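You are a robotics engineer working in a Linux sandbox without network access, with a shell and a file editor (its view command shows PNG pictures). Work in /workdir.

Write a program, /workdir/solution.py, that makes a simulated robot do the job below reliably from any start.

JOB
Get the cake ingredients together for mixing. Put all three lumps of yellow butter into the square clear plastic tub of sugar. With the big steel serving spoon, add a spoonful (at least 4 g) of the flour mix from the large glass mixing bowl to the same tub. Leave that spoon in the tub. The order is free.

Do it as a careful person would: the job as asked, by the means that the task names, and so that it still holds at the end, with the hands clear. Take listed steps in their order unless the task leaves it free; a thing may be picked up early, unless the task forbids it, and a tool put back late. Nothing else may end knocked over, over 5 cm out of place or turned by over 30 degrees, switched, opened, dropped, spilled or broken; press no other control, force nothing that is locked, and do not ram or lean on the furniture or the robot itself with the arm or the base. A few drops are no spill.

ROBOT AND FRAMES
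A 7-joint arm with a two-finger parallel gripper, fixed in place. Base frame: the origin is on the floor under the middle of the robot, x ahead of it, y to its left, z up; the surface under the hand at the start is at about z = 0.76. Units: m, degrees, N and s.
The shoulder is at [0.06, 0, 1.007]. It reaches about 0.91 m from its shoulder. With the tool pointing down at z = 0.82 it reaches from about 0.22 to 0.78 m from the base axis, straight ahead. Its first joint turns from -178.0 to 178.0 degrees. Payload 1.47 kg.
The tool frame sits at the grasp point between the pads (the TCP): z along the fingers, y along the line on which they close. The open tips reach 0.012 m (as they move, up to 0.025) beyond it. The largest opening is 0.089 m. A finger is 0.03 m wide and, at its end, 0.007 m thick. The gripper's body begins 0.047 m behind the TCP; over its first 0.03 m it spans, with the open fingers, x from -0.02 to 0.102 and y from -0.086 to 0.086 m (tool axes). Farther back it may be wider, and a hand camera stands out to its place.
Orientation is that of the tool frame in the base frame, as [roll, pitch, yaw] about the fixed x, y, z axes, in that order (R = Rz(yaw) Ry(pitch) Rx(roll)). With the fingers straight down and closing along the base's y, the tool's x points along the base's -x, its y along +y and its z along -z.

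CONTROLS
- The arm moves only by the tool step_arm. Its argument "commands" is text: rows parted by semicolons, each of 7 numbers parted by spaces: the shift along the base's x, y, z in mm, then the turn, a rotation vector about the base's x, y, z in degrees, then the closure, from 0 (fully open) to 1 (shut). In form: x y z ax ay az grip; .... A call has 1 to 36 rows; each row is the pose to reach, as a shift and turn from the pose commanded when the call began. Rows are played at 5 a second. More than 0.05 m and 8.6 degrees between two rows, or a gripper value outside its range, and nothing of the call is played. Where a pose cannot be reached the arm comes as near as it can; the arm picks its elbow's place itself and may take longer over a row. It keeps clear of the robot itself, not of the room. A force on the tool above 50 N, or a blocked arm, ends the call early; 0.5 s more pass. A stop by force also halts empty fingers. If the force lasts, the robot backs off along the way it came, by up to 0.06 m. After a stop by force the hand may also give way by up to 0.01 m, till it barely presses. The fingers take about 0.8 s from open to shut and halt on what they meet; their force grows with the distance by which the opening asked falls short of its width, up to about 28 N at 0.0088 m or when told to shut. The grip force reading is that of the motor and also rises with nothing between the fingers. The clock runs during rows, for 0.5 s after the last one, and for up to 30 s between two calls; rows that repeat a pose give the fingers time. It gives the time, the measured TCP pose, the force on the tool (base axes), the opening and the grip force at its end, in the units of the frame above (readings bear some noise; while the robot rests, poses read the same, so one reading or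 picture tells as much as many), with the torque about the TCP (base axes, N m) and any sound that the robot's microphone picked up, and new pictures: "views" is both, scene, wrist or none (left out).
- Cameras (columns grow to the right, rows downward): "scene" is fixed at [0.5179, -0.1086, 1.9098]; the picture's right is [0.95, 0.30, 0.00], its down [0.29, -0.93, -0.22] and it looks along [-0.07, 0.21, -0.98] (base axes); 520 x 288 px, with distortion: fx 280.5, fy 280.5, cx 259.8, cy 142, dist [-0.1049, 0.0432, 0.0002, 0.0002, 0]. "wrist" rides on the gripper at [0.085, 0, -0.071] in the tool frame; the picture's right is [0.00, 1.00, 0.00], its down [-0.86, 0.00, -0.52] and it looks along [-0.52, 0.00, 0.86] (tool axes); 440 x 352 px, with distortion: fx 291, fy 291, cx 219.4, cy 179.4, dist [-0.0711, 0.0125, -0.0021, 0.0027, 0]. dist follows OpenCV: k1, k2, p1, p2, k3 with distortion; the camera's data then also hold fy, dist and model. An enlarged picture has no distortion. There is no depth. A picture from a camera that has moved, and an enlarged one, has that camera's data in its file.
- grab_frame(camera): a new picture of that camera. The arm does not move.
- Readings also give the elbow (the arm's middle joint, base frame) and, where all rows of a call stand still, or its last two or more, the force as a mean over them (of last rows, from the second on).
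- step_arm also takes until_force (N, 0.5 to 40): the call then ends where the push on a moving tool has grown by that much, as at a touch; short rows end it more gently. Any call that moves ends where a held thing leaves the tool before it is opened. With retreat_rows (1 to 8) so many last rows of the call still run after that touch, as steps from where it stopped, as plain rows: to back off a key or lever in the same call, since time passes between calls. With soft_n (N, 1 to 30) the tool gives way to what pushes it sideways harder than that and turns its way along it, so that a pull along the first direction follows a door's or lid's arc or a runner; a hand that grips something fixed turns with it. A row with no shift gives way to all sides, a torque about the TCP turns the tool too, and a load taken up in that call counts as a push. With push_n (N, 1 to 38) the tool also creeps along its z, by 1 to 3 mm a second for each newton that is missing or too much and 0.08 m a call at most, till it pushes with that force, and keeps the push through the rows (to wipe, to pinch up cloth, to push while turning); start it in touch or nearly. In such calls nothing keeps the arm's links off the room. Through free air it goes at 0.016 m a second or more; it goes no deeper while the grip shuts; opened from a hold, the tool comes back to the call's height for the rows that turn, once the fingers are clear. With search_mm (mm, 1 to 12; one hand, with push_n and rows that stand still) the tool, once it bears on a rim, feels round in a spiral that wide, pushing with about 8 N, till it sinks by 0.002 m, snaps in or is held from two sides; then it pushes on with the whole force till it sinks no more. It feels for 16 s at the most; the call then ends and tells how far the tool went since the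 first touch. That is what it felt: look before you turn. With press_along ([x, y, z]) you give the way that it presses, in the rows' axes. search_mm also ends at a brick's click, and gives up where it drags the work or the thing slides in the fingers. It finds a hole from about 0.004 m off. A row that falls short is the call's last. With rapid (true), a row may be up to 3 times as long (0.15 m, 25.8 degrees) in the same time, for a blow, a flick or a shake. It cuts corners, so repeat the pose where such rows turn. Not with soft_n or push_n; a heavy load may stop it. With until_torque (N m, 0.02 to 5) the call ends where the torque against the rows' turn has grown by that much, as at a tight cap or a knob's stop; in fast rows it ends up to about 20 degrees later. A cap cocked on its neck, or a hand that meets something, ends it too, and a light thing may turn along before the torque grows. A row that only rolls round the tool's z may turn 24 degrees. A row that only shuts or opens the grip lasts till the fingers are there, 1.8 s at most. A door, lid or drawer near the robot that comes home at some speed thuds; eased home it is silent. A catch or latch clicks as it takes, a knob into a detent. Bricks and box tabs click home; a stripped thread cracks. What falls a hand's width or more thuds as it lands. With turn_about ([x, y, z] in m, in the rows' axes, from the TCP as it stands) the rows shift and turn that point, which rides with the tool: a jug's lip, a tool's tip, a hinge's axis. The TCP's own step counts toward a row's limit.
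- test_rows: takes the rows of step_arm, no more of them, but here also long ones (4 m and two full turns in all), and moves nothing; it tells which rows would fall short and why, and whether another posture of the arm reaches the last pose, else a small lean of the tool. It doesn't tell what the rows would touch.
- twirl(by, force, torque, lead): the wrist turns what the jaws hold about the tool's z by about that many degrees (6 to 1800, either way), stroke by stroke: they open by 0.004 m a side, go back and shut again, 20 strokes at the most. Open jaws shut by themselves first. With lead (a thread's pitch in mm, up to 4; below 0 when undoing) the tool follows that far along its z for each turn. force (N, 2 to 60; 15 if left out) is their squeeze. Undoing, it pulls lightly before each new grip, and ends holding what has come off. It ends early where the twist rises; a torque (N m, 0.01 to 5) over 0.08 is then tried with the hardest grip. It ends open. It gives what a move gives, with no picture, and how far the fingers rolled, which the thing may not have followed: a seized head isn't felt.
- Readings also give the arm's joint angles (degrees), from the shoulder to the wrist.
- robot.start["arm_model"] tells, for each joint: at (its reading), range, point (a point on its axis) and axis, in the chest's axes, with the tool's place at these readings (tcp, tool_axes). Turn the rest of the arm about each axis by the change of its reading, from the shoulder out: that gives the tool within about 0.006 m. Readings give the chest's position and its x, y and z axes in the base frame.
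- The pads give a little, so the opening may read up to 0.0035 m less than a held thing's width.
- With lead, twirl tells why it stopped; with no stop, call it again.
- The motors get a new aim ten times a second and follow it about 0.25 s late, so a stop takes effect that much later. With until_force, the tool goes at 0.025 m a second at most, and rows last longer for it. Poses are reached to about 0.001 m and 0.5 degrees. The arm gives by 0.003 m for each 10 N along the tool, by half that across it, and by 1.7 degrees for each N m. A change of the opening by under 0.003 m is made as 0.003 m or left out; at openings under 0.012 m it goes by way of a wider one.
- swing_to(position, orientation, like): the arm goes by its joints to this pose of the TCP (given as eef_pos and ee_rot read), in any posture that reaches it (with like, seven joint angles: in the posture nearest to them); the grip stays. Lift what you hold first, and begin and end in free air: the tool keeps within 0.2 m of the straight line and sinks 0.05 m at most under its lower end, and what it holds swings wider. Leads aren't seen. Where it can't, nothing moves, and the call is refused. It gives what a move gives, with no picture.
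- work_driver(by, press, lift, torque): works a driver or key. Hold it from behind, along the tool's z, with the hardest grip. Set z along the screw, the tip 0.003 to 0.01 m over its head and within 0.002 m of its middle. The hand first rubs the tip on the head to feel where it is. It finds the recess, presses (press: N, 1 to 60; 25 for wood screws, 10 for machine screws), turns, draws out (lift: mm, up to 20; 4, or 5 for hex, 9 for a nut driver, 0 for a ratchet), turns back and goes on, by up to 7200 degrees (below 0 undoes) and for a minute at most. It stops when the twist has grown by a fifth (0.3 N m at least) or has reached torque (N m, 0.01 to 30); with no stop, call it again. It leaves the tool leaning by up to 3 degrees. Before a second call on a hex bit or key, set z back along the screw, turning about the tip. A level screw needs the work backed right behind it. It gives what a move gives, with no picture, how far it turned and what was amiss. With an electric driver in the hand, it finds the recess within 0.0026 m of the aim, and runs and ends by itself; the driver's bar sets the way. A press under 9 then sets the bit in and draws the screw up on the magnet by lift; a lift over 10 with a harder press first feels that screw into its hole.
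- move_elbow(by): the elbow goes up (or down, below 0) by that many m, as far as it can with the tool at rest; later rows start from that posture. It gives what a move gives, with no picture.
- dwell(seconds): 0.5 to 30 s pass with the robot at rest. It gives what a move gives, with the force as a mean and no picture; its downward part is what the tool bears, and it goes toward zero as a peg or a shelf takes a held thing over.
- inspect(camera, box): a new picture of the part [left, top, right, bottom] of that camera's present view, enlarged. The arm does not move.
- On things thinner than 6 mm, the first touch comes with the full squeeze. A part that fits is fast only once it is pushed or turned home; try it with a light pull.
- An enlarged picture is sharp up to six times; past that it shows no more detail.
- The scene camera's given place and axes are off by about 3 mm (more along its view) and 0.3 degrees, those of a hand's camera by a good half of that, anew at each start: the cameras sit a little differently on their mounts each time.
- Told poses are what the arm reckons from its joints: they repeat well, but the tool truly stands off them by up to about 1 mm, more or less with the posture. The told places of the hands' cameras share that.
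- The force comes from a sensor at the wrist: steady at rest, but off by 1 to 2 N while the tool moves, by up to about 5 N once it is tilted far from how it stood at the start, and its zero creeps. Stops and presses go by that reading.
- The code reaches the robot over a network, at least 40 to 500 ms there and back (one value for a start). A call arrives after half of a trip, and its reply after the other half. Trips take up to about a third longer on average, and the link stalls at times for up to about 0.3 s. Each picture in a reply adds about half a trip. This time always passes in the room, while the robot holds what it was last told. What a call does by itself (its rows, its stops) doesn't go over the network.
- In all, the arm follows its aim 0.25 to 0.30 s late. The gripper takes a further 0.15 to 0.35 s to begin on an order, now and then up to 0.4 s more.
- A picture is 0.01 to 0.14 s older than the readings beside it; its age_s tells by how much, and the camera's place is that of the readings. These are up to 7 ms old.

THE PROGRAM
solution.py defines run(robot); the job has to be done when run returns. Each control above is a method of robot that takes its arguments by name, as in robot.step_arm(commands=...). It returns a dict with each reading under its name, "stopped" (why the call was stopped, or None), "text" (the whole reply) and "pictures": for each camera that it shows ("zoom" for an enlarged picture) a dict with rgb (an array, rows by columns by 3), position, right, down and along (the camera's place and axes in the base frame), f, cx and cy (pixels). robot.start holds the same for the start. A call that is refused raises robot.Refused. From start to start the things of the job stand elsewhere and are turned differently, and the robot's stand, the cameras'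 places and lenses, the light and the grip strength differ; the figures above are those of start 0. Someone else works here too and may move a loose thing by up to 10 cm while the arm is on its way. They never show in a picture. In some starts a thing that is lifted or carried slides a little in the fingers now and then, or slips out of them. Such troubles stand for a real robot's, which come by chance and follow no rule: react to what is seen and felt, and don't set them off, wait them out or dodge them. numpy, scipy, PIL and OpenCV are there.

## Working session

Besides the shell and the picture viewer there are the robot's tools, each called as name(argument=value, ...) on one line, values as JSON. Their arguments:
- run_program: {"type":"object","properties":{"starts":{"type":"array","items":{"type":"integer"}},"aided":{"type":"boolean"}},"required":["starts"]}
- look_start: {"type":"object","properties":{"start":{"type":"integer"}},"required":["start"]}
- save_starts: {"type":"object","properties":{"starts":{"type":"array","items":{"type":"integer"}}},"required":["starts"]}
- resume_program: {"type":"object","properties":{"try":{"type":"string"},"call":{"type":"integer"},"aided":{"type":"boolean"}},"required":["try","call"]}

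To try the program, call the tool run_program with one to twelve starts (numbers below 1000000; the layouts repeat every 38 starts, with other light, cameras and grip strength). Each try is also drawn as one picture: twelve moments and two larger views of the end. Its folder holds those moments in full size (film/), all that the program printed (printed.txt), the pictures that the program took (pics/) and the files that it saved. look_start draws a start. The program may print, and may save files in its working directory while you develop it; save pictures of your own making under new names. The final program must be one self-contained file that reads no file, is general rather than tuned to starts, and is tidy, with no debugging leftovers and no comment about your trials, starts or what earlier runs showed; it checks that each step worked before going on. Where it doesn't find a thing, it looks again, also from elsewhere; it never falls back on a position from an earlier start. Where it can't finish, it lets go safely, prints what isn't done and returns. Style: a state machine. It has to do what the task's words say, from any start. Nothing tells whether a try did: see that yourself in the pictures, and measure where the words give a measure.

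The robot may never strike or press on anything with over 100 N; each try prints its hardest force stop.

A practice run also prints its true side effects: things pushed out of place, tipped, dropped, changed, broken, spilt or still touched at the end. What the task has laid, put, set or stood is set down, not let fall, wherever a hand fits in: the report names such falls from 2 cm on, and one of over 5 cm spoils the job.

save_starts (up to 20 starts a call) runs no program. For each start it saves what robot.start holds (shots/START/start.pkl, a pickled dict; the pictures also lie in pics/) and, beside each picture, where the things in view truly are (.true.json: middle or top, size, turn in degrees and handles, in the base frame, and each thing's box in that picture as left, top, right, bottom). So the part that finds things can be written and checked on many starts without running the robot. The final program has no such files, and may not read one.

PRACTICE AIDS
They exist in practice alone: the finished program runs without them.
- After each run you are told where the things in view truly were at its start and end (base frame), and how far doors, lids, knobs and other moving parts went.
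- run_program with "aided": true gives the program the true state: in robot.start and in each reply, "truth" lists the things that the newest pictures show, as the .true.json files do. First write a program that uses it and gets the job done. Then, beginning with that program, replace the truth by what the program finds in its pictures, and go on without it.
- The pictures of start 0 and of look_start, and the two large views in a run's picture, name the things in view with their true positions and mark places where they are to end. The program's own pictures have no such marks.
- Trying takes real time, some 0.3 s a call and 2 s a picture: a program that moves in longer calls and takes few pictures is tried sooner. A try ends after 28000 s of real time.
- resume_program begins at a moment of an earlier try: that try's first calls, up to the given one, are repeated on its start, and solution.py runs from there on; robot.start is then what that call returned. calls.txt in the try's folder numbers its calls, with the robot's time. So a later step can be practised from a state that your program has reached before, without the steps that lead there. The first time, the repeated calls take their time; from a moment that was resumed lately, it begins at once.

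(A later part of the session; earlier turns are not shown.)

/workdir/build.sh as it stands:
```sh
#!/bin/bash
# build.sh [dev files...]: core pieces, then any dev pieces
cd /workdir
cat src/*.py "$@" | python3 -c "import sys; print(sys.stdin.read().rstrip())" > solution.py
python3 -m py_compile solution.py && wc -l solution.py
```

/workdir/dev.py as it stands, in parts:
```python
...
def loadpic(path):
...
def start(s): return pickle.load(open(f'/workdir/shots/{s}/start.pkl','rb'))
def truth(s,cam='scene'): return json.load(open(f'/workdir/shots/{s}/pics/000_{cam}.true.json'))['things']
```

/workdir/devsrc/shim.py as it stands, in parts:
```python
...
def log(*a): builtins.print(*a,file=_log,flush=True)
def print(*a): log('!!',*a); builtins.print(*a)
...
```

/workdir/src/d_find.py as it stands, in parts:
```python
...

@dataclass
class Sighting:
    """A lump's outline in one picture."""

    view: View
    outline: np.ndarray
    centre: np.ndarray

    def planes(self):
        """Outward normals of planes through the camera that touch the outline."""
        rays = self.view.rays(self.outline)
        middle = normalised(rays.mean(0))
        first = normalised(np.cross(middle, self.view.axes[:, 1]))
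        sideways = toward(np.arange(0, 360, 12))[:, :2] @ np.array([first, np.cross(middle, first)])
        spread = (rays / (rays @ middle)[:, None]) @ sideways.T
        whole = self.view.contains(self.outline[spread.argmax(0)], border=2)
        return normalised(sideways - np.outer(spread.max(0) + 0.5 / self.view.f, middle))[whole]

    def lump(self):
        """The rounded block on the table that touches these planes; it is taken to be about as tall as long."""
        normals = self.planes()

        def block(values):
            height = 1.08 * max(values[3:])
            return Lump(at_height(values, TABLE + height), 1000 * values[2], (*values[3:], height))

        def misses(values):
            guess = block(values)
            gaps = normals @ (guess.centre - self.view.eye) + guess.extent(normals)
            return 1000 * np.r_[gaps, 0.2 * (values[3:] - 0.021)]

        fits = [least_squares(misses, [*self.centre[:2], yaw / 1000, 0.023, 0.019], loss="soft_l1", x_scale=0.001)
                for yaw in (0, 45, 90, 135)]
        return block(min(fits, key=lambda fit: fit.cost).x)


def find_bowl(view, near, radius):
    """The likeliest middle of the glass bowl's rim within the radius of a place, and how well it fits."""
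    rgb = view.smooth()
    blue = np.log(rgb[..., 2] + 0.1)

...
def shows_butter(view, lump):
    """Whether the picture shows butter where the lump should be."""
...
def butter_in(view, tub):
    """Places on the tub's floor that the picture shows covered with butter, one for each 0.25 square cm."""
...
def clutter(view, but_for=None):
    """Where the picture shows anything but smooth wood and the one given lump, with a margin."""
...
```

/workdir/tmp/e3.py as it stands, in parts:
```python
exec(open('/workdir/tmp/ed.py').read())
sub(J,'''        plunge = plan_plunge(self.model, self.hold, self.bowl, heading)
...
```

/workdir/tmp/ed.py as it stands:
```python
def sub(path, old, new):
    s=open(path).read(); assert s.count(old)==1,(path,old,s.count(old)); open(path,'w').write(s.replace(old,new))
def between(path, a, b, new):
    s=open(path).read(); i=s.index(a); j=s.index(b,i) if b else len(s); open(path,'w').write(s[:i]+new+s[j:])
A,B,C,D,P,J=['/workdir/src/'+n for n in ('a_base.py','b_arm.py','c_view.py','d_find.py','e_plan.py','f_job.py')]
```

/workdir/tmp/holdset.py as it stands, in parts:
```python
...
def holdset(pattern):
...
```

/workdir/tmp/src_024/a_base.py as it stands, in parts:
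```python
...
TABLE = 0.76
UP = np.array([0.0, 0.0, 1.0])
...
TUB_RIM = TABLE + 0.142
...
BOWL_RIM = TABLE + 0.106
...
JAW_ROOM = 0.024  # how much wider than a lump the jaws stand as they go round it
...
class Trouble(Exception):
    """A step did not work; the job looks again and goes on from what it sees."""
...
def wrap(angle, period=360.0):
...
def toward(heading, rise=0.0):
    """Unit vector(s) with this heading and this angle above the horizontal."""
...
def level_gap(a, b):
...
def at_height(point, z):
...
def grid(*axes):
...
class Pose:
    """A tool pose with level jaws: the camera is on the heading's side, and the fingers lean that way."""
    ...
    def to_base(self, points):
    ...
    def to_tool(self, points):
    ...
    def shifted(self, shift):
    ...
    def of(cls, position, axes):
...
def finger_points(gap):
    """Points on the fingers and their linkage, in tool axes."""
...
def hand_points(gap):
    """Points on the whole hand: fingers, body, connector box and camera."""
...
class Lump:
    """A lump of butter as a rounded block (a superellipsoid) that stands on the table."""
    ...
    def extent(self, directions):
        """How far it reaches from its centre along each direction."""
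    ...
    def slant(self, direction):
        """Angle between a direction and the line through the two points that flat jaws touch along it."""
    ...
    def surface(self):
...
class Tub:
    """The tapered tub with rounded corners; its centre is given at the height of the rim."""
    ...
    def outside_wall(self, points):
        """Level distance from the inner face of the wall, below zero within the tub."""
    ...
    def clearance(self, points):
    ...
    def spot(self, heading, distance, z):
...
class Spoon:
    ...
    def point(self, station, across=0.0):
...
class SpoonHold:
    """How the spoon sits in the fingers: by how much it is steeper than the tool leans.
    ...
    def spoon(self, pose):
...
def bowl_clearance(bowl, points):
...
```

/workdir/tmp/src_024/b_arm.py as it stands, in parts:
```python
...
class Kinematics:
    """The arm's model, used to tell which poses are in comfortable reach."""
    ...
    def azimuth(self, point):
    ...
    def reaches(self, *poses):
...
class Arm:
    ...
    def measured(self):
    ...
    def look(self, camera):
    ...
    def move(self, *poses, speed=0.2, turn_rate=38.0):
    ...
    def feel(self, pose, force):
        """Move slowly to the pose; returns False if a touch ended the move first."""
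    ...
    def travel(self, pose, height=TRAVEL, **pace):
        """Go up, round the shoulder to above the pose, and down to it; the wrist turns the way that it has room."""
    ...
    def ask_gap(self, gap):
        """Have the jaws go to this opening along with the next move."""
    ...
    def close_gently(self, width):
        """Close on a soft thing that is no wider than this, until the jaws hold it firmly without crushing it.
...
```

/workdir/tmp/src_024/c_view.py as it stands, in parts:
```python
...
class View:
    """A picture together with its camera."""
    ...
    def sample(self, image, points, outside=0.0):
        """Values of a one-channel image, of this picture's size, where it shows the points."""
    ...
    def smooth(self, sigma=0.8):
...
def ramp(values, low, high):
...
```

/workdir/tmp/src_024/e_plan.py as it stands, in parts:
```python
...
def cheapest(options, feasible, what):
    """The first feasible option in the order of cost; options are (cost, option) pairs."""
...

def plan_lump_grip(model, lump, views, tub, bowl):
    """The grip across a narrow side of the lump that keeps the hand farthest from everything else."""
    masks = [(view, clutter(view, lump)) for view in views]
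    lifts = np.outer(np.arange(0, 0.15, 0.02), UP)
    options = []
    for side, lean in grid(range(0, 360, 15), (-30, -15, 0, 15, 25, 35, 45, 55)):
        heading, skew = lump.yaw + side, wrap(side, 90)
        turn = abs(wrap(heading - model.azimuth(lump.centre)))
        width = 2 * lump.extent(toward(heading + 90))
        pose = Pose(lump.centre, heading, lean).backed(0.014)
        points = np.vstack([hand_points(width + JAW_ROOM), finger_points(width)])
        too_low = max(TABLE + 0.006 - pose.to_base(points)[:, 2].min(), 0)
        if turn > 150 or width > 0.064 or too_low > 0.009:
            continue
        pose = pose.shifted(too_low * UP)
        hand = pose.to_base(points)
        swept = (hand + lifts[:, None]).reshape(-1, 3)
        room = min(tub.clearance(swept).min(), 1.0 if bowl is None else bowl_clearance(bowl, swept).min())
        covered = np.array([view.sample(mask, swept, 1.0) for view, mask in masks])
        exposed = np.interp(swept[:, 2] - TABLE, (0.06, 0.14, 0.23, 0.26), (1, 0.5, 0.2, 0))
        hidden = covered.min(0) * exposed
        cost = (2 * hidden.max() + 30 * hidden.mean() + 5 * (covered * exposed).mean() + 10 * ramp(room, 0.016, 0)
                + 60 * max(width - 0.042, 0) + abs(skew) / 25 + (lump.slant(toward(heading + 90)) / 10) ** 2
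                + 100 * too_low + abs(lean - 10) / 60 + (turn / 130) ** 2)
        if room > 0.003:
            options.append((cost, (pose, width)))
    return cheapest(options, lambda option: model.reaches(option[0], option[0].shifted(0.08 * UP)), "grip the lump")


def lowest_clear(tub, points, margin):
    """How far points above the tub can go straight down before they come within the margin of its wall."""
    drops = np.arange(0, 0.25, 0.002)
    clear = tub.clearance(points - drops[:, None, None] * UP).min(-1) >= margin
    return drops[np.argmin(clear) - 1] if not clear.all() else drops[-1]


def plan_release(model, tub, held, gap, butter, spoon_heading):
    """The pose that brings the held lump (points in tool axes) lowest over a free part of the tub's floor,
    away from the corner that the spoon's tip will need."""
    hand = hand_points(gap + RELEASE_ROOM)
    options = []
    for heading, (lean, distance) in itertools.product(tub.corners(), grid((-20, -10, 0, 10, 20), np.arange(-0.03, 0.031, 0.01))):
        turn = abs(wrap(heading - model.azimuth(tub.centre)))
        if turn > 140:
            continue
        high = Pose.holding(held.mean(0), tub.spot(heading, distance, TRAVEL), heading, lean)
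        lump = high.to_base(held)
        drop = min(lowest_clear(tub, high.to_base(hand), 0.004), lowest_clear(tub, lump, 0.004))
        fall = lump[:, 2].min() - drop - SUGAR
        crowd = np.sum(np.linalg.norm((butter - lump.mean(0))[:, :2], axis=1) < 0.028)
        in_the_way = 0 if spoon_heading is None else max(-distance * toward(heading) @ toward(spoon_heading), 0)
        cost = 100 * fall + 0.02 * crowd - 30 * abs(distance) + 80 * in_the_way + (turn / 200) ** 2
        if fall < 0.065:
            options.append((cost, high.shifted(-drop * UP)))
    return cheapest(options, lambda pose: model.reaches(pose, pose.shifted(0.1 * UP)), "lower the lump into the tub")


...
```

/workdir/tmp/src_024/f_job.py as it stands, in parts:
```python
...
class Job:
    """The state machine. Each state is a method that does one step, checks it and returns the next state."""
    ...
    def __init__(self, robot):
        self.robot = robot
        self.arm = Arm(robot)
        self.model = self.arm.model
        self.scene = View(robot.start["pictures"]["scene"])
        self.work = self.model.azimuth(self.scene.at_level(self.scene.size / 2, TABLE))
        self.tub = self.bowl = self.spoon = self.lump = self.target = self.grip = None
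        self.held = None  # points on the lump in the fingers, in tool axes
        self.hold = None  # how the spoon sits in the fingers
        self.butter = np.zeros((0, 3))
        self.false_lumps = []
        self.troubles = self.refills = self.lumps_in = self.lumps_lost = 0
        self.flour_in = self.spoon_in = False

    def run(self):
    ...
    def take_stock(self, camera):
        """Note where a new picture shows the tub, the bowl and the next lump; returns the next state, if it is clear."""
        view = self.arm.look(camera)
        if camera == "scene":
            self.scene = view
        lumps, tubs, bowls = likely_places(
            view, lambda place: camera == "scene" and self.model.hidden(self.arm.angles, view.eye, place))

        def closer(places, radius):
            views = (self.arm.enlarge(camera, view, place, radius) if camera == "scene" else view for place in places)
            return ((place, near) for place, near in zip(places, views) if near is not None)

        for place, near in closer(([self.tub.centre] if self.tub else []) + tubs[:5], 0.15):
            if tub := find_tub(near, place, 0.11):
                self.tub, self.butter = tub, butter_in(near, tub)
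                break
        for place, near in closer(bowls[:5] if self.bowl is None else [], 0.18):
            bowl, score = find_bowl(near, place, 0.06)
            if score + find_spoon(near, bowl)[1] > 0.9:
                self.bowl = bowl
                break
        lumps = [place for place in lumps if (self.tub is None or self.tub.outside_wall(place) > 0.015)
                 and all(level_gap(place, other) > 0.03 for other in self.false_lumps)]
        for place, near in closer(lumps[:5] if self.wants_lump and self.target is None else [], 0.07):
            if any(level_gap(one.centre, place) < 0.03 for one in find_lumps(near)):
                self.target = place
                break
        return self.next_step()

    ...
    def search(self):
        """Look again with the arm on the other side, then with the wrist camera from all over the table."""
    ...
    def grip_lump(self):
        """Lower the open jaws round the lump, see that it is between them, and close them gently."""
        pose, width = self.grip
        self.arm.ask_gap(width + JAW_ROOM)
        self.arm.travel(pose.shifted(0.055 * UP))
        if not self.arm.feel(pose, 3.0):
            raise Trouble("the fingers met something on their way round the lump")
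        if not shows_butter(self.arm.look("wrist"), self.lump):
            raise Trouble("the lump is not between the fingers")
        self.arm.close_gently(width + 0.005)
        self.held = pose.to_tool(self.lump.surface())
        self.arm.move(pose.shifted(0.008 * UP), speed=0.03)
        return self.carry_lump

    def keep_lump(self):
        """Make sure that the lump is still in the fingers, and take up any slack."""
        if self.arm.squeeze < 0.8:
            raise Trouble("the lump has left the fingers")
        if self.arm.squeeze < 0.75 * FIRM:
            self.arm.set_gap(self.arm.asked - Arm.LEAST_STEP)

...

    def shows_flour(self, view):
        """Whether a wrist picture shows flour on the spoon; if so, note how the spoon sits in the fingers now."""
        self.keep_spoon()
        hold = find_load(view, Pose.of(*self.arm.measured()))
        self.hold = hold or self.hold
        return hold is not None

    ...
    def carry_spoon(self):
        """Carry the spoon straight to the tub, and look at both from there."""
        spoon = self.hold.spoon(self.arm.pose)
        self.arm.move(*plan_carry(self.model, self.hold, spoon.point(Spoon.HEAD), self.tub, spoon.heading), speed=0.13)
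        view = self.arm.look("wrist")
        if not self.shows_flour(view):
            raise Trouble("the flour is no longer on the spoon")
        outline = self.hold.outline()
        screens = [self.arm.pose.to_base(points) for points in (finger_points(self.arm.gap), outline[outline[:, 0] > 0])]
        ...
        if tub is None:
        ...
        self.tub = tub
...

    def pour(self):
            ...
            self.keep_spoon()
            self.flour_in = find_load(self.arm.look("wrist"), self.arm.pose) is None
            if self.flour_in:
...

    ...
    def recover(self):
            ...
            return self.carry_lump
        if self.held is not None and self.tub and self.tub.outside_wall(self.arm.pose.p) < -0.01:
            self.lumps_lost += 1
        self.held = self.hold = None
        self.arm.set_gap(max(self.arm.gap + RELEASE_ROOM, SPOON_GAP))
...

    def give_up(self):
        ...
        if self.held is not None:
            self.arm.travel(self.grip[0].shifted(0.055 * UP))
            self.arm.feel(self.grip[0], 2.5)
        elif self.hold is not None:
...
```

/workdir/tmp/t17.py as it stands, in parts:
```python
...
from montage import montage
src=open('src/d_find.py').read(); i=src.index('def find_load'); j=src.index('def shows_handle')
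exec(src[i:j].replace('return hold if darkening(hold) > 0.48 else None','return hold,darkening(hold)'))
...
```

View /workdir/tmp/m.png

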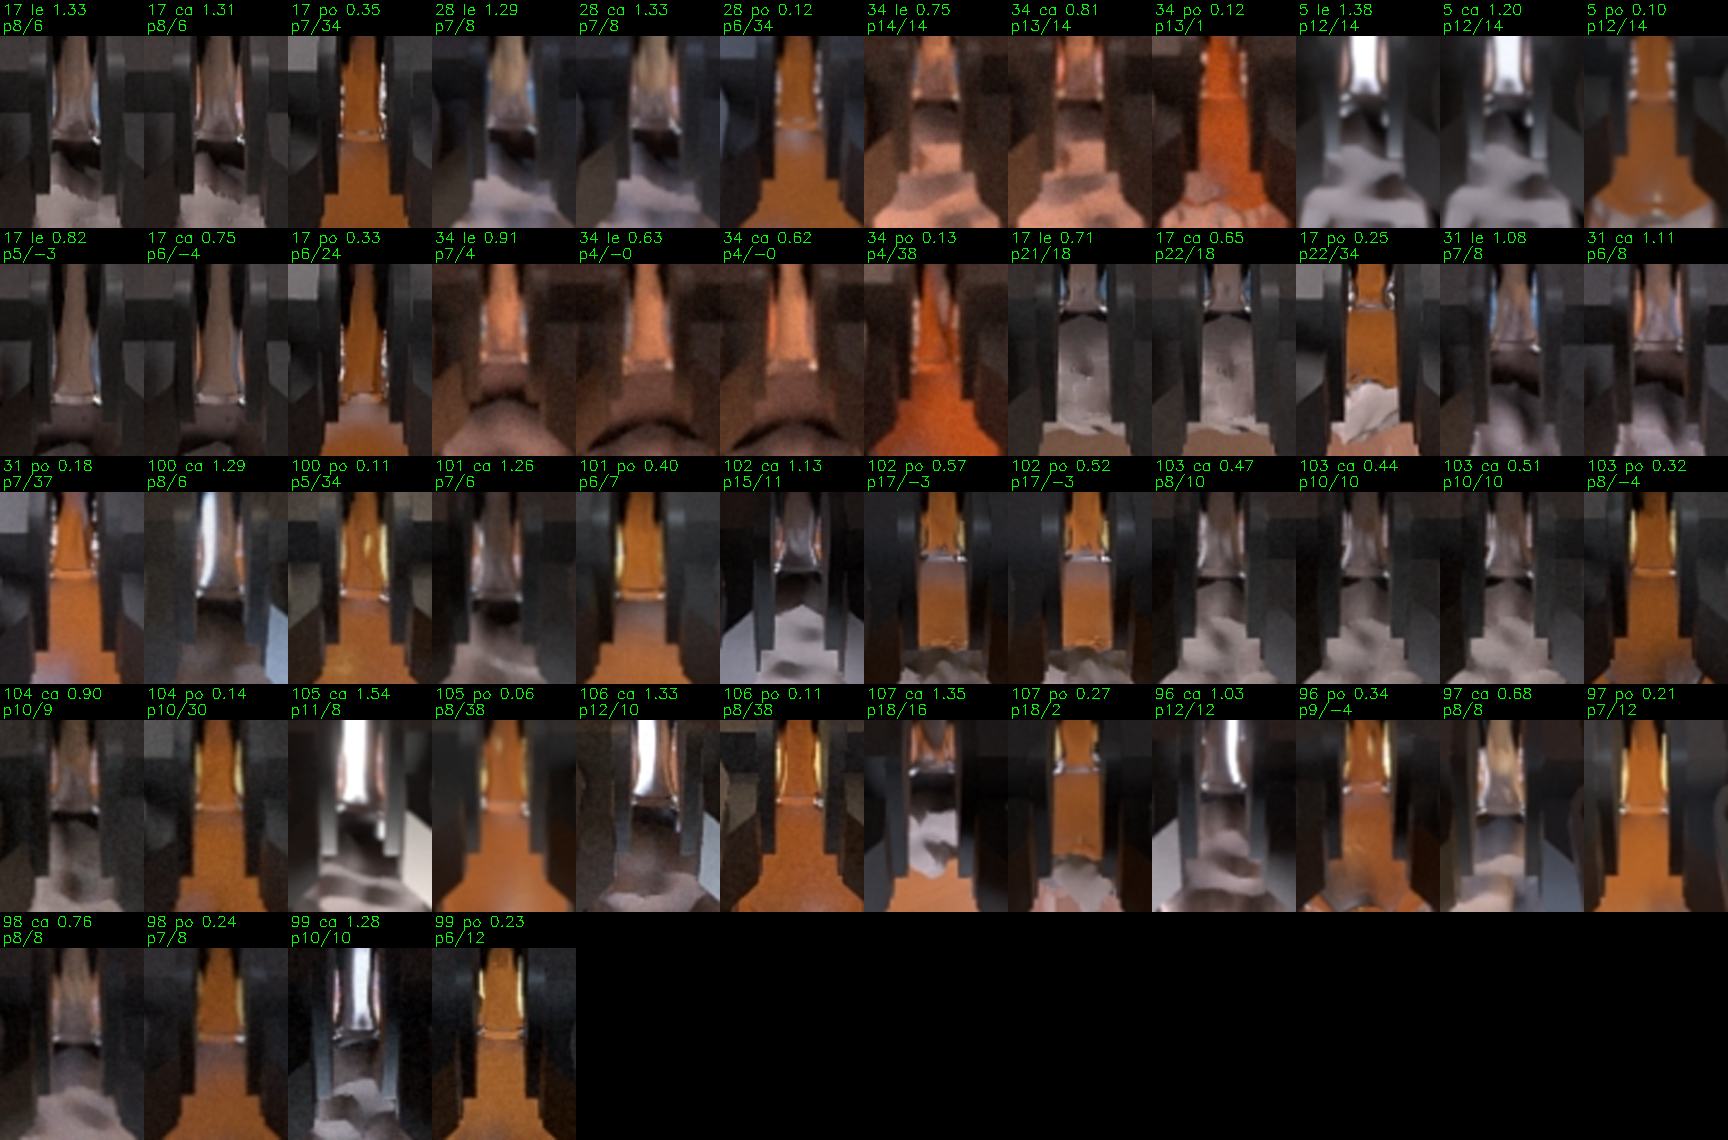

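```bash
cd /workdir; cat tmp/plan_test.py | head -40; cat dev.py | head -50; python - <<'E'
import pickle
s=pickle.load(open('shots/31/start.pkl','rb')); print(s['arm_model'])
E
```

```text
exec(open('/workdir/tmp/pre.py').read())
for s in ([int(a) for a in sys.argv[1:]] or range(38)):
    st=start(s); m=Kinematics(st); T=truth(s); g=lambda n:[t for t in T if n in t['name']][0]
    bowl=at_height(g('bowl')['centre'],BOWL_RIM); tub=Tub(at_height(g('tub')['centre'],TUB_RIM),g('tub')['yaw'])
    sp=Spoon(np.array(g('spoon')['centre']),wrap(g('spoon')['yaw']+180),33.)
    t0=time.time()
    hold,pose=plan_spoon_grip(m,sp); dig=plan_dig(m,hold,pose); out=f"{s} rb {level_gap(bowl,m.shoulder):.2f} rt {level_gap(tub.centre,m.shoulder):.2f} pitch {hold.pitch}"
    for more in (2,10,20):
        h=SpoonHold(hold.pitch+more)
        try:
            hd=plan_heading(m,h,bowl,tub,np.zeros((0,3))); tl=lambda ps:max(round(h.spoon(p).tilt) for p in ps)
            rest=plan_spoon_rest(m,tub,h,hd); r=h.spoon(rest)
            out+=f" | +{more} turn {wrap(hd-m.azimuth(tub.centre)):4.0f} tilts {tl(plan_turn(m,h,dig[-1],bowl,hd))} {tl(plan_carry(m,h,over_bowl(m,bowl),tub,hd)):2d} pl {tl(plan_plunge(m,h,bowl,sp.heading))} rest {r.tilt:.0f} z{r.point(Spoon.TIP)[2]:.3f}"
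        except Trouble as e: out+=f' | +{more} {e}'
    print(out,'%.1fs'%(time.time()-t0))
import json, glob, numpy as np, cv2, pickle
from montage import montage
def loadpic(path):
    d=json.load(open(path[:-4]+'.json'))
    d={k:(np.array(v,float) if isinstance(v,list) else v) for k,v in d.items()}
    d['rgb']=cv2.imread(path)[...,::-1].copy(); return d
def start(s): return pickle.load(open(f'/workdir/shots/{s}/start.pkl','rb'))
def truth(s,cam='scene'): return json.load(open(f'/workdir/shots/{s}/pics/000_{cam}.true.json'))['things']
{'at': [28.92, -1.61, 0.13, 90.52, 0.1, 91.11, -150.84], 'range': [[-175.0, 175.0], [-116.0, 118.0], [-175.0, 175.0], [-3.0, 181.0], [-175.0, 175.0], [-95.0, 178.0], [-175.0, 175.0]], 'point': [[0.06, 0.0, 0.0], [0.06, 0.0, 0.0], [0.0528, -0.004, 0.2929], [0.0987, 0.0215, 0.2944], [0.3967, 0.1871, 0.3784], [0.3967, 0.1871, 0.3784], [0.4631, 0.2241, 0.2813]], 'axis': [[0.0, 0.0, 1.0], [-0.4836, 0.8753, 0.0], [-0.0246, -0.0136, 0.9996], [-0.4856, 0.8742, -0.0001], [0.874, 0.4855, 0.019], [-0.4857, 0.8742, 0.0016], [-0.001, 0.0013, -1.0]], 'slides': [False, False, False, False, False, False, False], 'tcp': [0.4629, 0.2243, 0.1315], 'tool_axes': [[-1.0, 0.0017, 0.001], [0.0017, 1.0, 0.0013], [-0.001, 0.0013, -1.0]]}
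```

```bash
cd /workdir; cat > tmp/near.py <<'E'
exec(open('/workdir/tmp/pre.py').read())
rng=np.random.default_rng(0)
def feas(m,lump,tub,bowl,rises,leans,maxskew=45,jaw=JAW_ROOM):
    opts=[]
    for side,lean in grid(range(0,360,15),leans):
        heading=lump.yaw+side
        if abs(wrap(side,90))>maxskew: continue
        turn=abs(wrap(heading-m.azimuth(lump.centre))); width=2*lump.extent(toward(heading+90))
        if turn>150 or width>0.064: continue
        pose=Pose(lump.centre,heading,lean); pts=np.vstack([hand_points(width+jaw),finger_points(width)])
        pose=pose.shifted((TABLE+0.005-pose.to_base(pts)[:,2].min())*UP)
        if pose.p[2]>TABLE+0.04: continue
        hand=pose.to_base(pts)
        for rise in rises:
            way=toward(heading,rise)
            swept=(hand+np.outer(np.arange(0,0.16,0.02),way)[:,None]).reshape(-1,3)
            room=min(tub.clearance(swept).min(),bowl_clearance(bowl,swept).min())
            if room>0.003: opts.append((-room,pose,way))
    for _,pose,way in sorted(opts,key=lambda o:o[0]):
        if m.reaches(pose,pose.shifted(0.08*way)): return True
    return False
res={}
for k in range(150):
    s=rng.integers(38); st=start(s); m=Kinematics(st); T=truth(s); g=lambda n:[t for t in T if n in t['name']][0]
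    bowl=at_height(g('bowl')['centre'],BOWL_RIM); tub=Tub(at_height(g('tub')['centre'],TUB_RIM),g('tub')['yaw'])
    half=[(0.024,0.019,0.026),(0.03,0.026,0.032),(0.021,0.02,0.023)][k%3]; gap=(0.003,0.012,0.025,0.04,0.06)[k%5]
    a=rng.uniform(0,360); yaw=rng.uniform(0,360)
    for r in np.arange(0.06,0.25,0.002):
        lump=Lump(tub.spot(a,r,TABLE+half[2]),yaw,half)
        if tub.outside_wall(lump.surface()).min()>0.003+gap: break
    if level_gap(lump.centre,bowl)<0.15: continue
    L=(-30,-15,0,15,25,35,45,55); L2=(-40,)+L+(65,)
    r=[feas(m,lump,tub,bowl,(90,),L),feas(m,lump,tub,bowl,(90,70,110),L),feas(m,lump,tub,bowl,(90,70,110,130),L2,jaw=0.014),feas(m,lump,tub,bowl,(90,70,110),L,15)]
    res.setdefault(gap,[]).append(r)
for g in sorted(res): print(g,len(res[g]),np.mean(res[g],0))
E
time python tmp/near.py
```

```text
0.003 30 [0.1   0.433 0.5   0.233]
0.012 29 [0.517 0.793 0.793 0.448]
0.025 30 [0.9   0.9   0.9   0.867]
0.04 29 [0.862 0.897 0.897 0.862]
0.06 25 [0.96 0.96 0.96 0.96]
real	8m34.295s
user	8m15.948s
sys	0m0.639s
```

```bash
cd /workdir; python - <<'E'
import glob,re
for f in sorted(glob.glob('runs/0[12]*/log.txt')):
    out=[];st=None
    for l in open(f):
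        if l.startswith('STATE'): st=l.split()[1]
        if l.startswith('   ->') and st=='survey':
            m=re.search(r', (\d+)\)\s*$',l)
            if m: out.append(m[1])
        if l.startswith('   ->') and st=='release_lump': out.append('+')
    if len(out)>3: print(f[5:-8],' '.join(out))
E
```

```text
011_start0 0 + 89 + 143 + 198
012_start1 0 + 78 + 170 + 246
012_start2 0 + 93 94 100 + 182 + 223
012_start4 0 + 59 + 124 + 177
012_start5 0 + 74 72 73 73 73
012_start6 0 0 0 + 111 + 171 + 230
012_start7 0 0 + 66 + 122 + 169
012_start8 0 0 + 81 91 + 181 180 180 182 + 196
012_start9 0 + 83 + 142 + 198
018_start10 0 + 78 + 125 + 188
018_start3 0 + 55 56 + 115 + 159
018_start5 0 + 101 101 + 148 + 169
018_start6 0 + 93 + 171 + 228
018_start8 0 + 85 87 + 176 + 234
018_start9 0 0 + 85 + 151 149 149 + 202
023_start5 0 0 0 0 0 0 0 0 0 0 0 0 0 0 0 0
024_start100 0 + 73 + 124 + 208
024_start101 0 0 + 48 + 113 115 + 186
024_start102 0 + 73 + 135 134 + 159
024_start103 0 + 52 + 118 + 195
024_start104 0 + 75 + 148 146 147 150 + 215
024_start105 0 0 + 70 + 166 + 196
024_start106 0 + 72 + 147 145 + 213
024_start107 0 0 + 55 54 53 53 53 54 57 57 60 59 60 145 + 207
024_start96 0 + 56 + 150 + 187
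024_start97 0 + 57 + 118 + 201
024_start98 0 + 84 + 169 + 228
024_start99 0 + 50 + 113 + 141
```

```bash
cd /workdir; cat > tmp/t18.py <<'E'
exec(open('/workdir/tmp/pre.py').read())
S=pickle.load(open('tmp/holdset.pkl','rb'))
def score(view,pose,pitches,bands):
    shade = np.log(view.smooth(0.7).max(-1) + 0.05)
    across = np.arange(-0.004, 0.0041, 0.001)[:, None, None] + np.array([[-0.002], [0], [0.002]])
    best=(-9,0)
    for p in pitches:
        sp=SpoonHold(p).spoon(pose)
        neck=view.sample(shade,sp.point(np.arange(-0.046,-0.028,0.002),across),np.nan)
        v=np.mean([np.nan_to_num(neck.mean((1,2),keepdims=True)-view.sample(shade,sp.point(np.arange(*b,0.002),across),np.nan)).mean((1,2)) for b in bands],0).max()
        best=max(best,(v,p))
    return best
rows=[]
for d in S:
    pose=Pose.of(d['p'],d['R']); v=View(loadpic(d['file']))
    lo=d['pitch']-10
    r=[score(v,pose,np.arange(lo,lo+34,0.5),b) for b in ([(-0.062,-0.05)],[(-0.056,-0.05)],[(-0.062,-0.05),(-0.054,-0.05)])]
    rows.append((d['state']=='pour',r[0][0],d['run'],d['state'],d['pitch'],r))
for x in sorted(rows):
    if x[0] or x[1]<0.9: print(x[2],x[3],x[4],' '.join('%.2f@%.0f'%y for y in x[5]))
for k in range(3): print(np.std([x[5][k][1]-x[4] for x in rows if not x[0]]),np.mean([x[5][k][1]-x[4] for x in rows if not x[0]]))
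E
python tmp/t18.py
```

```text
022_start17 scoop 2.0 0.19@21 0.19@20 0.18@21
023_start5 scoop 22.0 0.19@37 0.17@37 0.18@37
024_start103 carry_spoon 10.0 0.44@10 0.64@10 0.54@10
024_start103 carry_spoon 8.0 0.47@10 0.67@10 0.58@10
024_start103 level_spoon 8.0 0.48@10 0.64@10 0.54@10
024_start103 carry_spoon 10.0 0.51@10 0.72@10 0.66@10
024_start103 level_spoon 9.0 0.52@10 0.62@9 0.57@9
024_start103 level_spoon 10.0 0.56@10 0.68@10 0.62@10
022_start34 carry_spoon 4.0 0.62@-0 0.73@-2 0.64@-2
022_start34 level_spoon 4.0 0.63@-0 0.74@-2 0.66@-2
023_start17 carry_spoon 22.0 0.65@18 0.80@17 0.72@17
024_start97 carry_spoon 8.0 0.68@8 0.79@8 0.75@8
023_start17 level_spoon 21.0 0.71@18 0.84@18 0.77@17
022_start17 carry_spoon 6.0 0.75@-4 0.84@-4 0.67@-4
024_start98 level_spoon 8.0 0.75@8 0.90@8 0.83@8
024_start97 level_spoon 7.0 0.75@8 0.84@8 0.79@8
021_start34 level_spoon 14.0 0.75@14 0.84@14 0.79@14
024_start98 carry_spoon 8.0 0.76@8 0.91@8 0.84@8
023_start5 scoop 23.0 0.78@27 0.75@27 0.75@27
021_start34 scoop 13.0 0.81@14 0.84@13 0.81@13
021_start34 carry_spoon 13.0 0.81@14 0.90@14 0.85@14
022_start17 level_spoon 5.0 0.82@-3 0.98@-4 0.81@-4
022_start34 scoop 7.0 0.82@4 0.93@3 0.83@2
022_start34 scoop 6.0 0.84@-0 0.89@-2 0.80@-2
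024_start104 level_spoon 10.0 0.86@8 1.09@8 0.99@8
024_start101 level_spoon 6.0 0.88@6 1.06@6 0.97@6
024_start102 scoop 11.0 0.89@10 1.03@10 0.95@10
024_start104 carry_spoon 10.0 0.90@9 1.12@8 1.02@8
022_start17 scoop 4.0 0.90@-4 0.88@-6 0.79@-4
024_start105 pour 8.0 0.06@9 0.08@8 0.07@8
021_start28 pour 6.0 0.06@30 0.08@30 0.07@30
024_start106 pour 8.0 0.08@30 0.11@14 0.09@13
021_start34 pour 13.0 0.09@3 0.09@20 0.08@34
024_start107 pour 18.0 0.09@18 0.11@17 0.10@17
021_start5 pour 12.0 0.10@14 0.12@14 0.11@14
024_start100 pour 5.0 0.11@11 0.14@6 0.12@6
022_start34 pour 4.0 0.11@6 0.15@6 0.13@6
023_start31 pour 7.0 0.11@-3 0.08@-3 0.09@-3
024_start104 pour 10.0 0.14@30 0.15@9 0.14@9
021_start17 pour 7.0 0.19@30 0.17@30 0.18@30
024_start96 pour 9.0 0.20@-1 0.16@12 0.16@12
024_start102 pour 17.0 0.20@14 0.24@14 0.22@14
024_start102 pour 17.0 0.20@14 0.25@14 0.23@14
024_start103 pour 8.0 0.20@-2 0.13@-2 0.15@-2
024_start97 pour 7.0 0.21@12 0.21@12 0.20@12
024_start99 pour 6.0 0.23@12 0.24@10 0.21@12
024_start98 pour 7.0 0.24@8 0.27@7 0.26@8
023_start17 pour 22.0 0.25@34 0.23@34 0.23@34
022_start17 pour 6.0 0.33@24 0.32@23 0.32@23
024_start101 pour 6.0 0.40@7 0.45@6 0.42@6
4.040794758340962 -0.6148648648648649
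4.217818475870921 -1.2972972972972974
4.149396886482249 -1.2297297297297298
```

```bash
cd /workdir; cat > tmp/e30.py <<'E'
exec(open('/workdir/tmp/ed.py').read())
between(P,'def plan_lump_grip','def lowest_clear','''@dataclass
class Grip:
    """The pose in which the jaws close on a lump of this width, and the pose from which they come to it."""

    pose: Pose
    entry: Pose
    width: float


def plan_lump_grip(model, lump, views, tub, bowl):
    """The grip across a narrow side of the lump that keeps the hand farthest from everything else.

    A lump is widest at its foot, so the fingers go down almost to the table.
    """
    masks = [(view, clutter(view, lump)) for view in views]
    options = []
    for side, lean in grid(range(0, 360, 15), (-30, -15, 0, 15, 25, 35, 45, 55)):
        heading, skew = lump.yaw + side, wrap(side, 90)
        turn = abs(wrap(heading - model.azimuth(lump.centre)))
        width = 2 * lump.extent(toward(heading + 90))
        if turn > 150 or width > 0.068:
            continue
        points = np.vstack([hand_points(width + JAW_ROOM), finger_points(width)])
        pose = Pose(lump.centre, heading, lean)
        pose = pose.shifted((TABLE + 0.005 - pose.to_base(points)[:, 2].min()) * UP)
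        awkward = (60 * max(width - 0.042, 0) + abs(skew) / 25 + (lump.slant(toward(heading + 90)) / 10) ** 2
                   + abs(lean - 10) / 50 + (turn / 130) ** 2)
        for rise, length in ((90, 0.055), (70, 0.14), (110, 0.14)):
            way = toward(heading, rise)
            swept = (pose.to_base(points) + np.outer(np.arange(0, 0.15, 0.02), way)[:, None]).reshape(-1, 3)
            room = min(tub.clearance(swept).min(), 1.0 if bowl is None else bowl_clearance(bowl, swept).min())
            if room < 0.003:
                continue
            covered = np.array([view.sample(mask, swept, 1.0) for view, mask in masks])
            exposed = np.interp(swept[:, 2] - TABLE, (0.06, 0.14, 0.23, 0.26), (1, 0.5, 0.2, 0))
            hidden = covered.min(0) * exposed
            risk = 2 * hidden.max() + 30 * hidden.mean() + 5 * (covered * exposed).mean() + 10 * ramp(room, 0.016, 0)
            options.append((awkward + risk + abs(rise - 90) / 15, Grip(pose, pose.shifted(length * way), width)))
    return cheapest(options, lambda grip: model.reaches(grip.pose, grip.entry.shifted(0.025 * UP)), "grip the lump")


''')
sub(P,'if fall < 0.065:','if fall < 0.08:')
between(J,'        pose, width = self.grip\n','    def keep_lump','''        grip = self.grip
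        self.arm.ask_gap(grip.width + JAW_ROOM)
        self.arm.travel(grip.entry)
        if not self.arm.feel(grip.pose, 3.0):
            self.arm.move(grip.entry, speed=0.06)
            raise Trouble("the fingers met something on their way round the lump")
        if not shows_butter(self.arm.look("wrist"), self.lump):
            self.arm.move(grip.entry, speed=0.06)
            raise Trouble("the lump is not between the fingers")
        self.arm.close_gently(grip.width + 0.007)
        self.held = grip.pose.to_tool(self.lump.surface())
        self.arm.move(grip.pose.shifted(0.008 * UP), speed=0.03)
        self.keep_lump()
        self.arm.move(grip.entry, speed=0.08)
        return self.carry_lump

''')
sub(J,'''            self.arm.travel(self.grip[0].shifted(0.055 * UP))
            self.arm.feel(self.grip[0], 2.5)''','''            self.arm.travel(self.grip.entry)
            self.arm.feel(self.grip.pose, 2.5)''')
sub(J,'''                self.tub, self.butter = tub, butter_in(near, tub)
                break''','''                butter = butter_in(near, tub)
                if self.slipped and len(butter) > len(self.butter) + 18:
                    self.lumps_in += 1
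                self.tub, self.butter, self.slipped = tub, butter, False
                break''')
sub(J,'''        if self.held is not None and self.tub and self.tub.outside_wall(self.arm.pose.p) < -0.01:
            self.lumps_lost += 1
''','''        self.slipped = self.held is not None
''')
sub(J,'''        self.flour_in = self.spoon_in = False
''','''        self.slipped = False  # a lump has left the fingers, and it may have fallen into the tub
        self.flour_in = self.spoon_in = False
''')
between(D,'def find_load','def shows_handle','''def find_load(view, pose, hold, least=0.52):
    """How the spoon, which may have slid from this hold, sits in the fingers; None if it carries no flour.

    Between the fingers the head mirrors the shaded foot of a heap, as a dark band right behind the bright neck.
    """
    shade = np.log(view.smooth(0.7).max(-1) + 0.05)
    across = np.arange(-0.004, 0.0041, 0.001)[:, None, None] + np.array([[-0.002], [0], [0.002]])

    def darkening(guess):
        neck, band = (view.sample(shade, guess.spoon(pose).point(np.arange(*stations, 0.002), across), np.nan)
                      for stations in ((-0.046, -0.028), (-0.056, -0.05)))
        return np.nan_to_num(neck.mean((1, 2), keepdims=True) - band).mean((1, 2)).max()

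    best = max(map(SpoonHold, np.arange(hold.pitch - 9, 38, 0.5)), key=darkening)
    return best if darkening(best) > least else None


''')
sub(J,'def shows_flour(self, view):','def shows_flour(self, view, **strictness):')
sub(J,'find_load(view, Pose.of(*self.arm.measured()))','find_load(view, Pose.of(*self.arm.measured()), self.hold, **strictness)')
sub(J,'if not self.shows_flour(view):','if not self.shows_flour(view, least=0.38):')
sub(J,'find_load(self.arm.look("wrist"), self.arm.pose) is None','find_load(self.arm.look("wrist"), self.arm.pose, self.hold) is None')
E
python tmp/e30.py; cat > devsrc/force_refill.py <<'E'

_fl=find_load; _cnt=[0]
def find_load(*a,**k):
    _cnt[0]+=1
    return None if _cnt[0] in FAILS else _fl(*a,**k)
FAILS=(1,)
E
cat > devsrc/weigh.py <<'E'

def SETUP(job):
    global SETTLE
    job.lumps_in=3
    k=int(1e4*job.robot.start['pictures']['scene']['rgb'].mean())%4
    SETTLE=(14,24,30,36)[k]; builtins.print('SETTLE',SETTLE)
def _stop(self): builtins.print('tilt',self.hold.spoon(self.arm.pose).tilt); return None
Job.pour=_stop
E
./build.sh devsrc/shim.py devsrc/weigh.py; cat > tmp/t19.py <<'E'
exec(open('/workdir/tmp/pre.py').read())
for s in (0,5,31,34):
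    st=start(s); m=Kinematics(st); T=truth(s); g=lambda n:[t for t in T if n in t['name']][0]
    bowl=at_height(g('bowl')['centre'],BOWL_RIM); tub=Tub(at_height(g('tub')['centre'],TUB_RIM),g('tub')['yaw'])
    for t in T:
        if 'butter piece' in t['name']:
            t0=time.time(); l=Lump(np.array(t['centre']),t['yaw'],tuple(np.array(t['size'])/2))
            gr=plan_lump_grip(m,l,[View(st['pictures']['scene'])],tub,bowl); t1=time.time()
            r=plan_release(m,tub,gr.pose.to_tool(l.surface()),gr.width,np.zeros((0,3)),None)
            print(s,gr.pose,gr.entry.p-gr.pose.p,'%.3f'%gr.width,r.p,r.lean,'%.1f %.1f'%(t1-t0,time.time()-t1))
E
python tmp/t19.py
```

```text
1532 solution.py
0 Pose(p=array([0.321, 0.377, 0.793]), heading=np.float64(373.0), lean=np.float64(15.0)) [0.    0.    0.055] 0.041 [0.603 0.155 0.869] 10.0 1.6 1.5
0 Pose(p=array([0.673, 0.537, 0.794]), heading=np.float64(-7.0), lean=np.float64(45.0)) [0.    0.    0.055] 0.037 [0.604 0.154 0.87 ] 10.0 1.4 1.5
0 Pose(p=array([0.437, 0.208, 0.793]), heading=np.float64(35.0), lean=np.float64(15.0)) [0.    0.    0.055] 0.037 [0.58  0.167 0.872] -10.0 1.2 1.4
5 Pose(p=array([0.671, 0.375, 0.793]), heading=np.float64(58.0), lean=np.float64(15.0)) [0.    0.    0.055] 0.041 [0.542 0.201 0.869] 10.0 1.4 1.0
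5 Pose(p=array([0.729, 0.296, 0.791]), heading=np.float64(-2.0), lean=np.float64(15.0)) [0.    0.    0.055] 0.055 [0.532 0.201 0.868] 0.0 1.5 1.1
5 Pose(p=array([0.585, 0.582, 0.794]), heading=np.float64(391.0), lean=np.float64(25.0)) [0.    0.    0.055] 0.042 [0.518 0.201 0.872] -10.0 3.3 1.1
31 Pose(p=array([0.123, 0.603, 0.79 ]), heading=np.float64(51.0), lean=np.float64(0.0)) [0.    0.    0.055] 0.038 [0.343 0.619 0.868] 10.0 1.3 1.4
31 Pose(p=array([0.016, 0.876, 0.791]), heading=np.float64(91.0), lean=np.float64(55.0)) [0.    0.    0.055] 0.055 [0.345 0.612 0.869] 0.0 2.1 1.6
31 Pose(p=array([0.076, 0.556, 0.793]), heading=np.float64(28.0), lean=np.float64(15.0)) [0.    0.    0.055] 0.037 [0.342 0.621 0.869] 10.0 1.5 1.6
34 Pose(p=array([0.598, 0.402, 0.793]), heading=np.float64(61.0), lean=np.float64(15.0)) [0.    0.    0.055] 0.041 [0.688 0.14  0.869] 10.0 1.4 1.2
34 Pose(p=array([0.602, 0.478, 0.793]), heading=np.float64(113.0), lean=np.float64(15.0)) [0.    0.    0.055] 0.037 [0.67  0.147 0.868] -10.0 1.5 1.1
34 Pose(p=array([0.596, 0.299, 0.792]), heading=np.float64(64.0), lean=np.float64(55.0)) [0.    0.    0.055] 0.037 [0.668 0.148 0.868] -10.0 1.3 1.1
```

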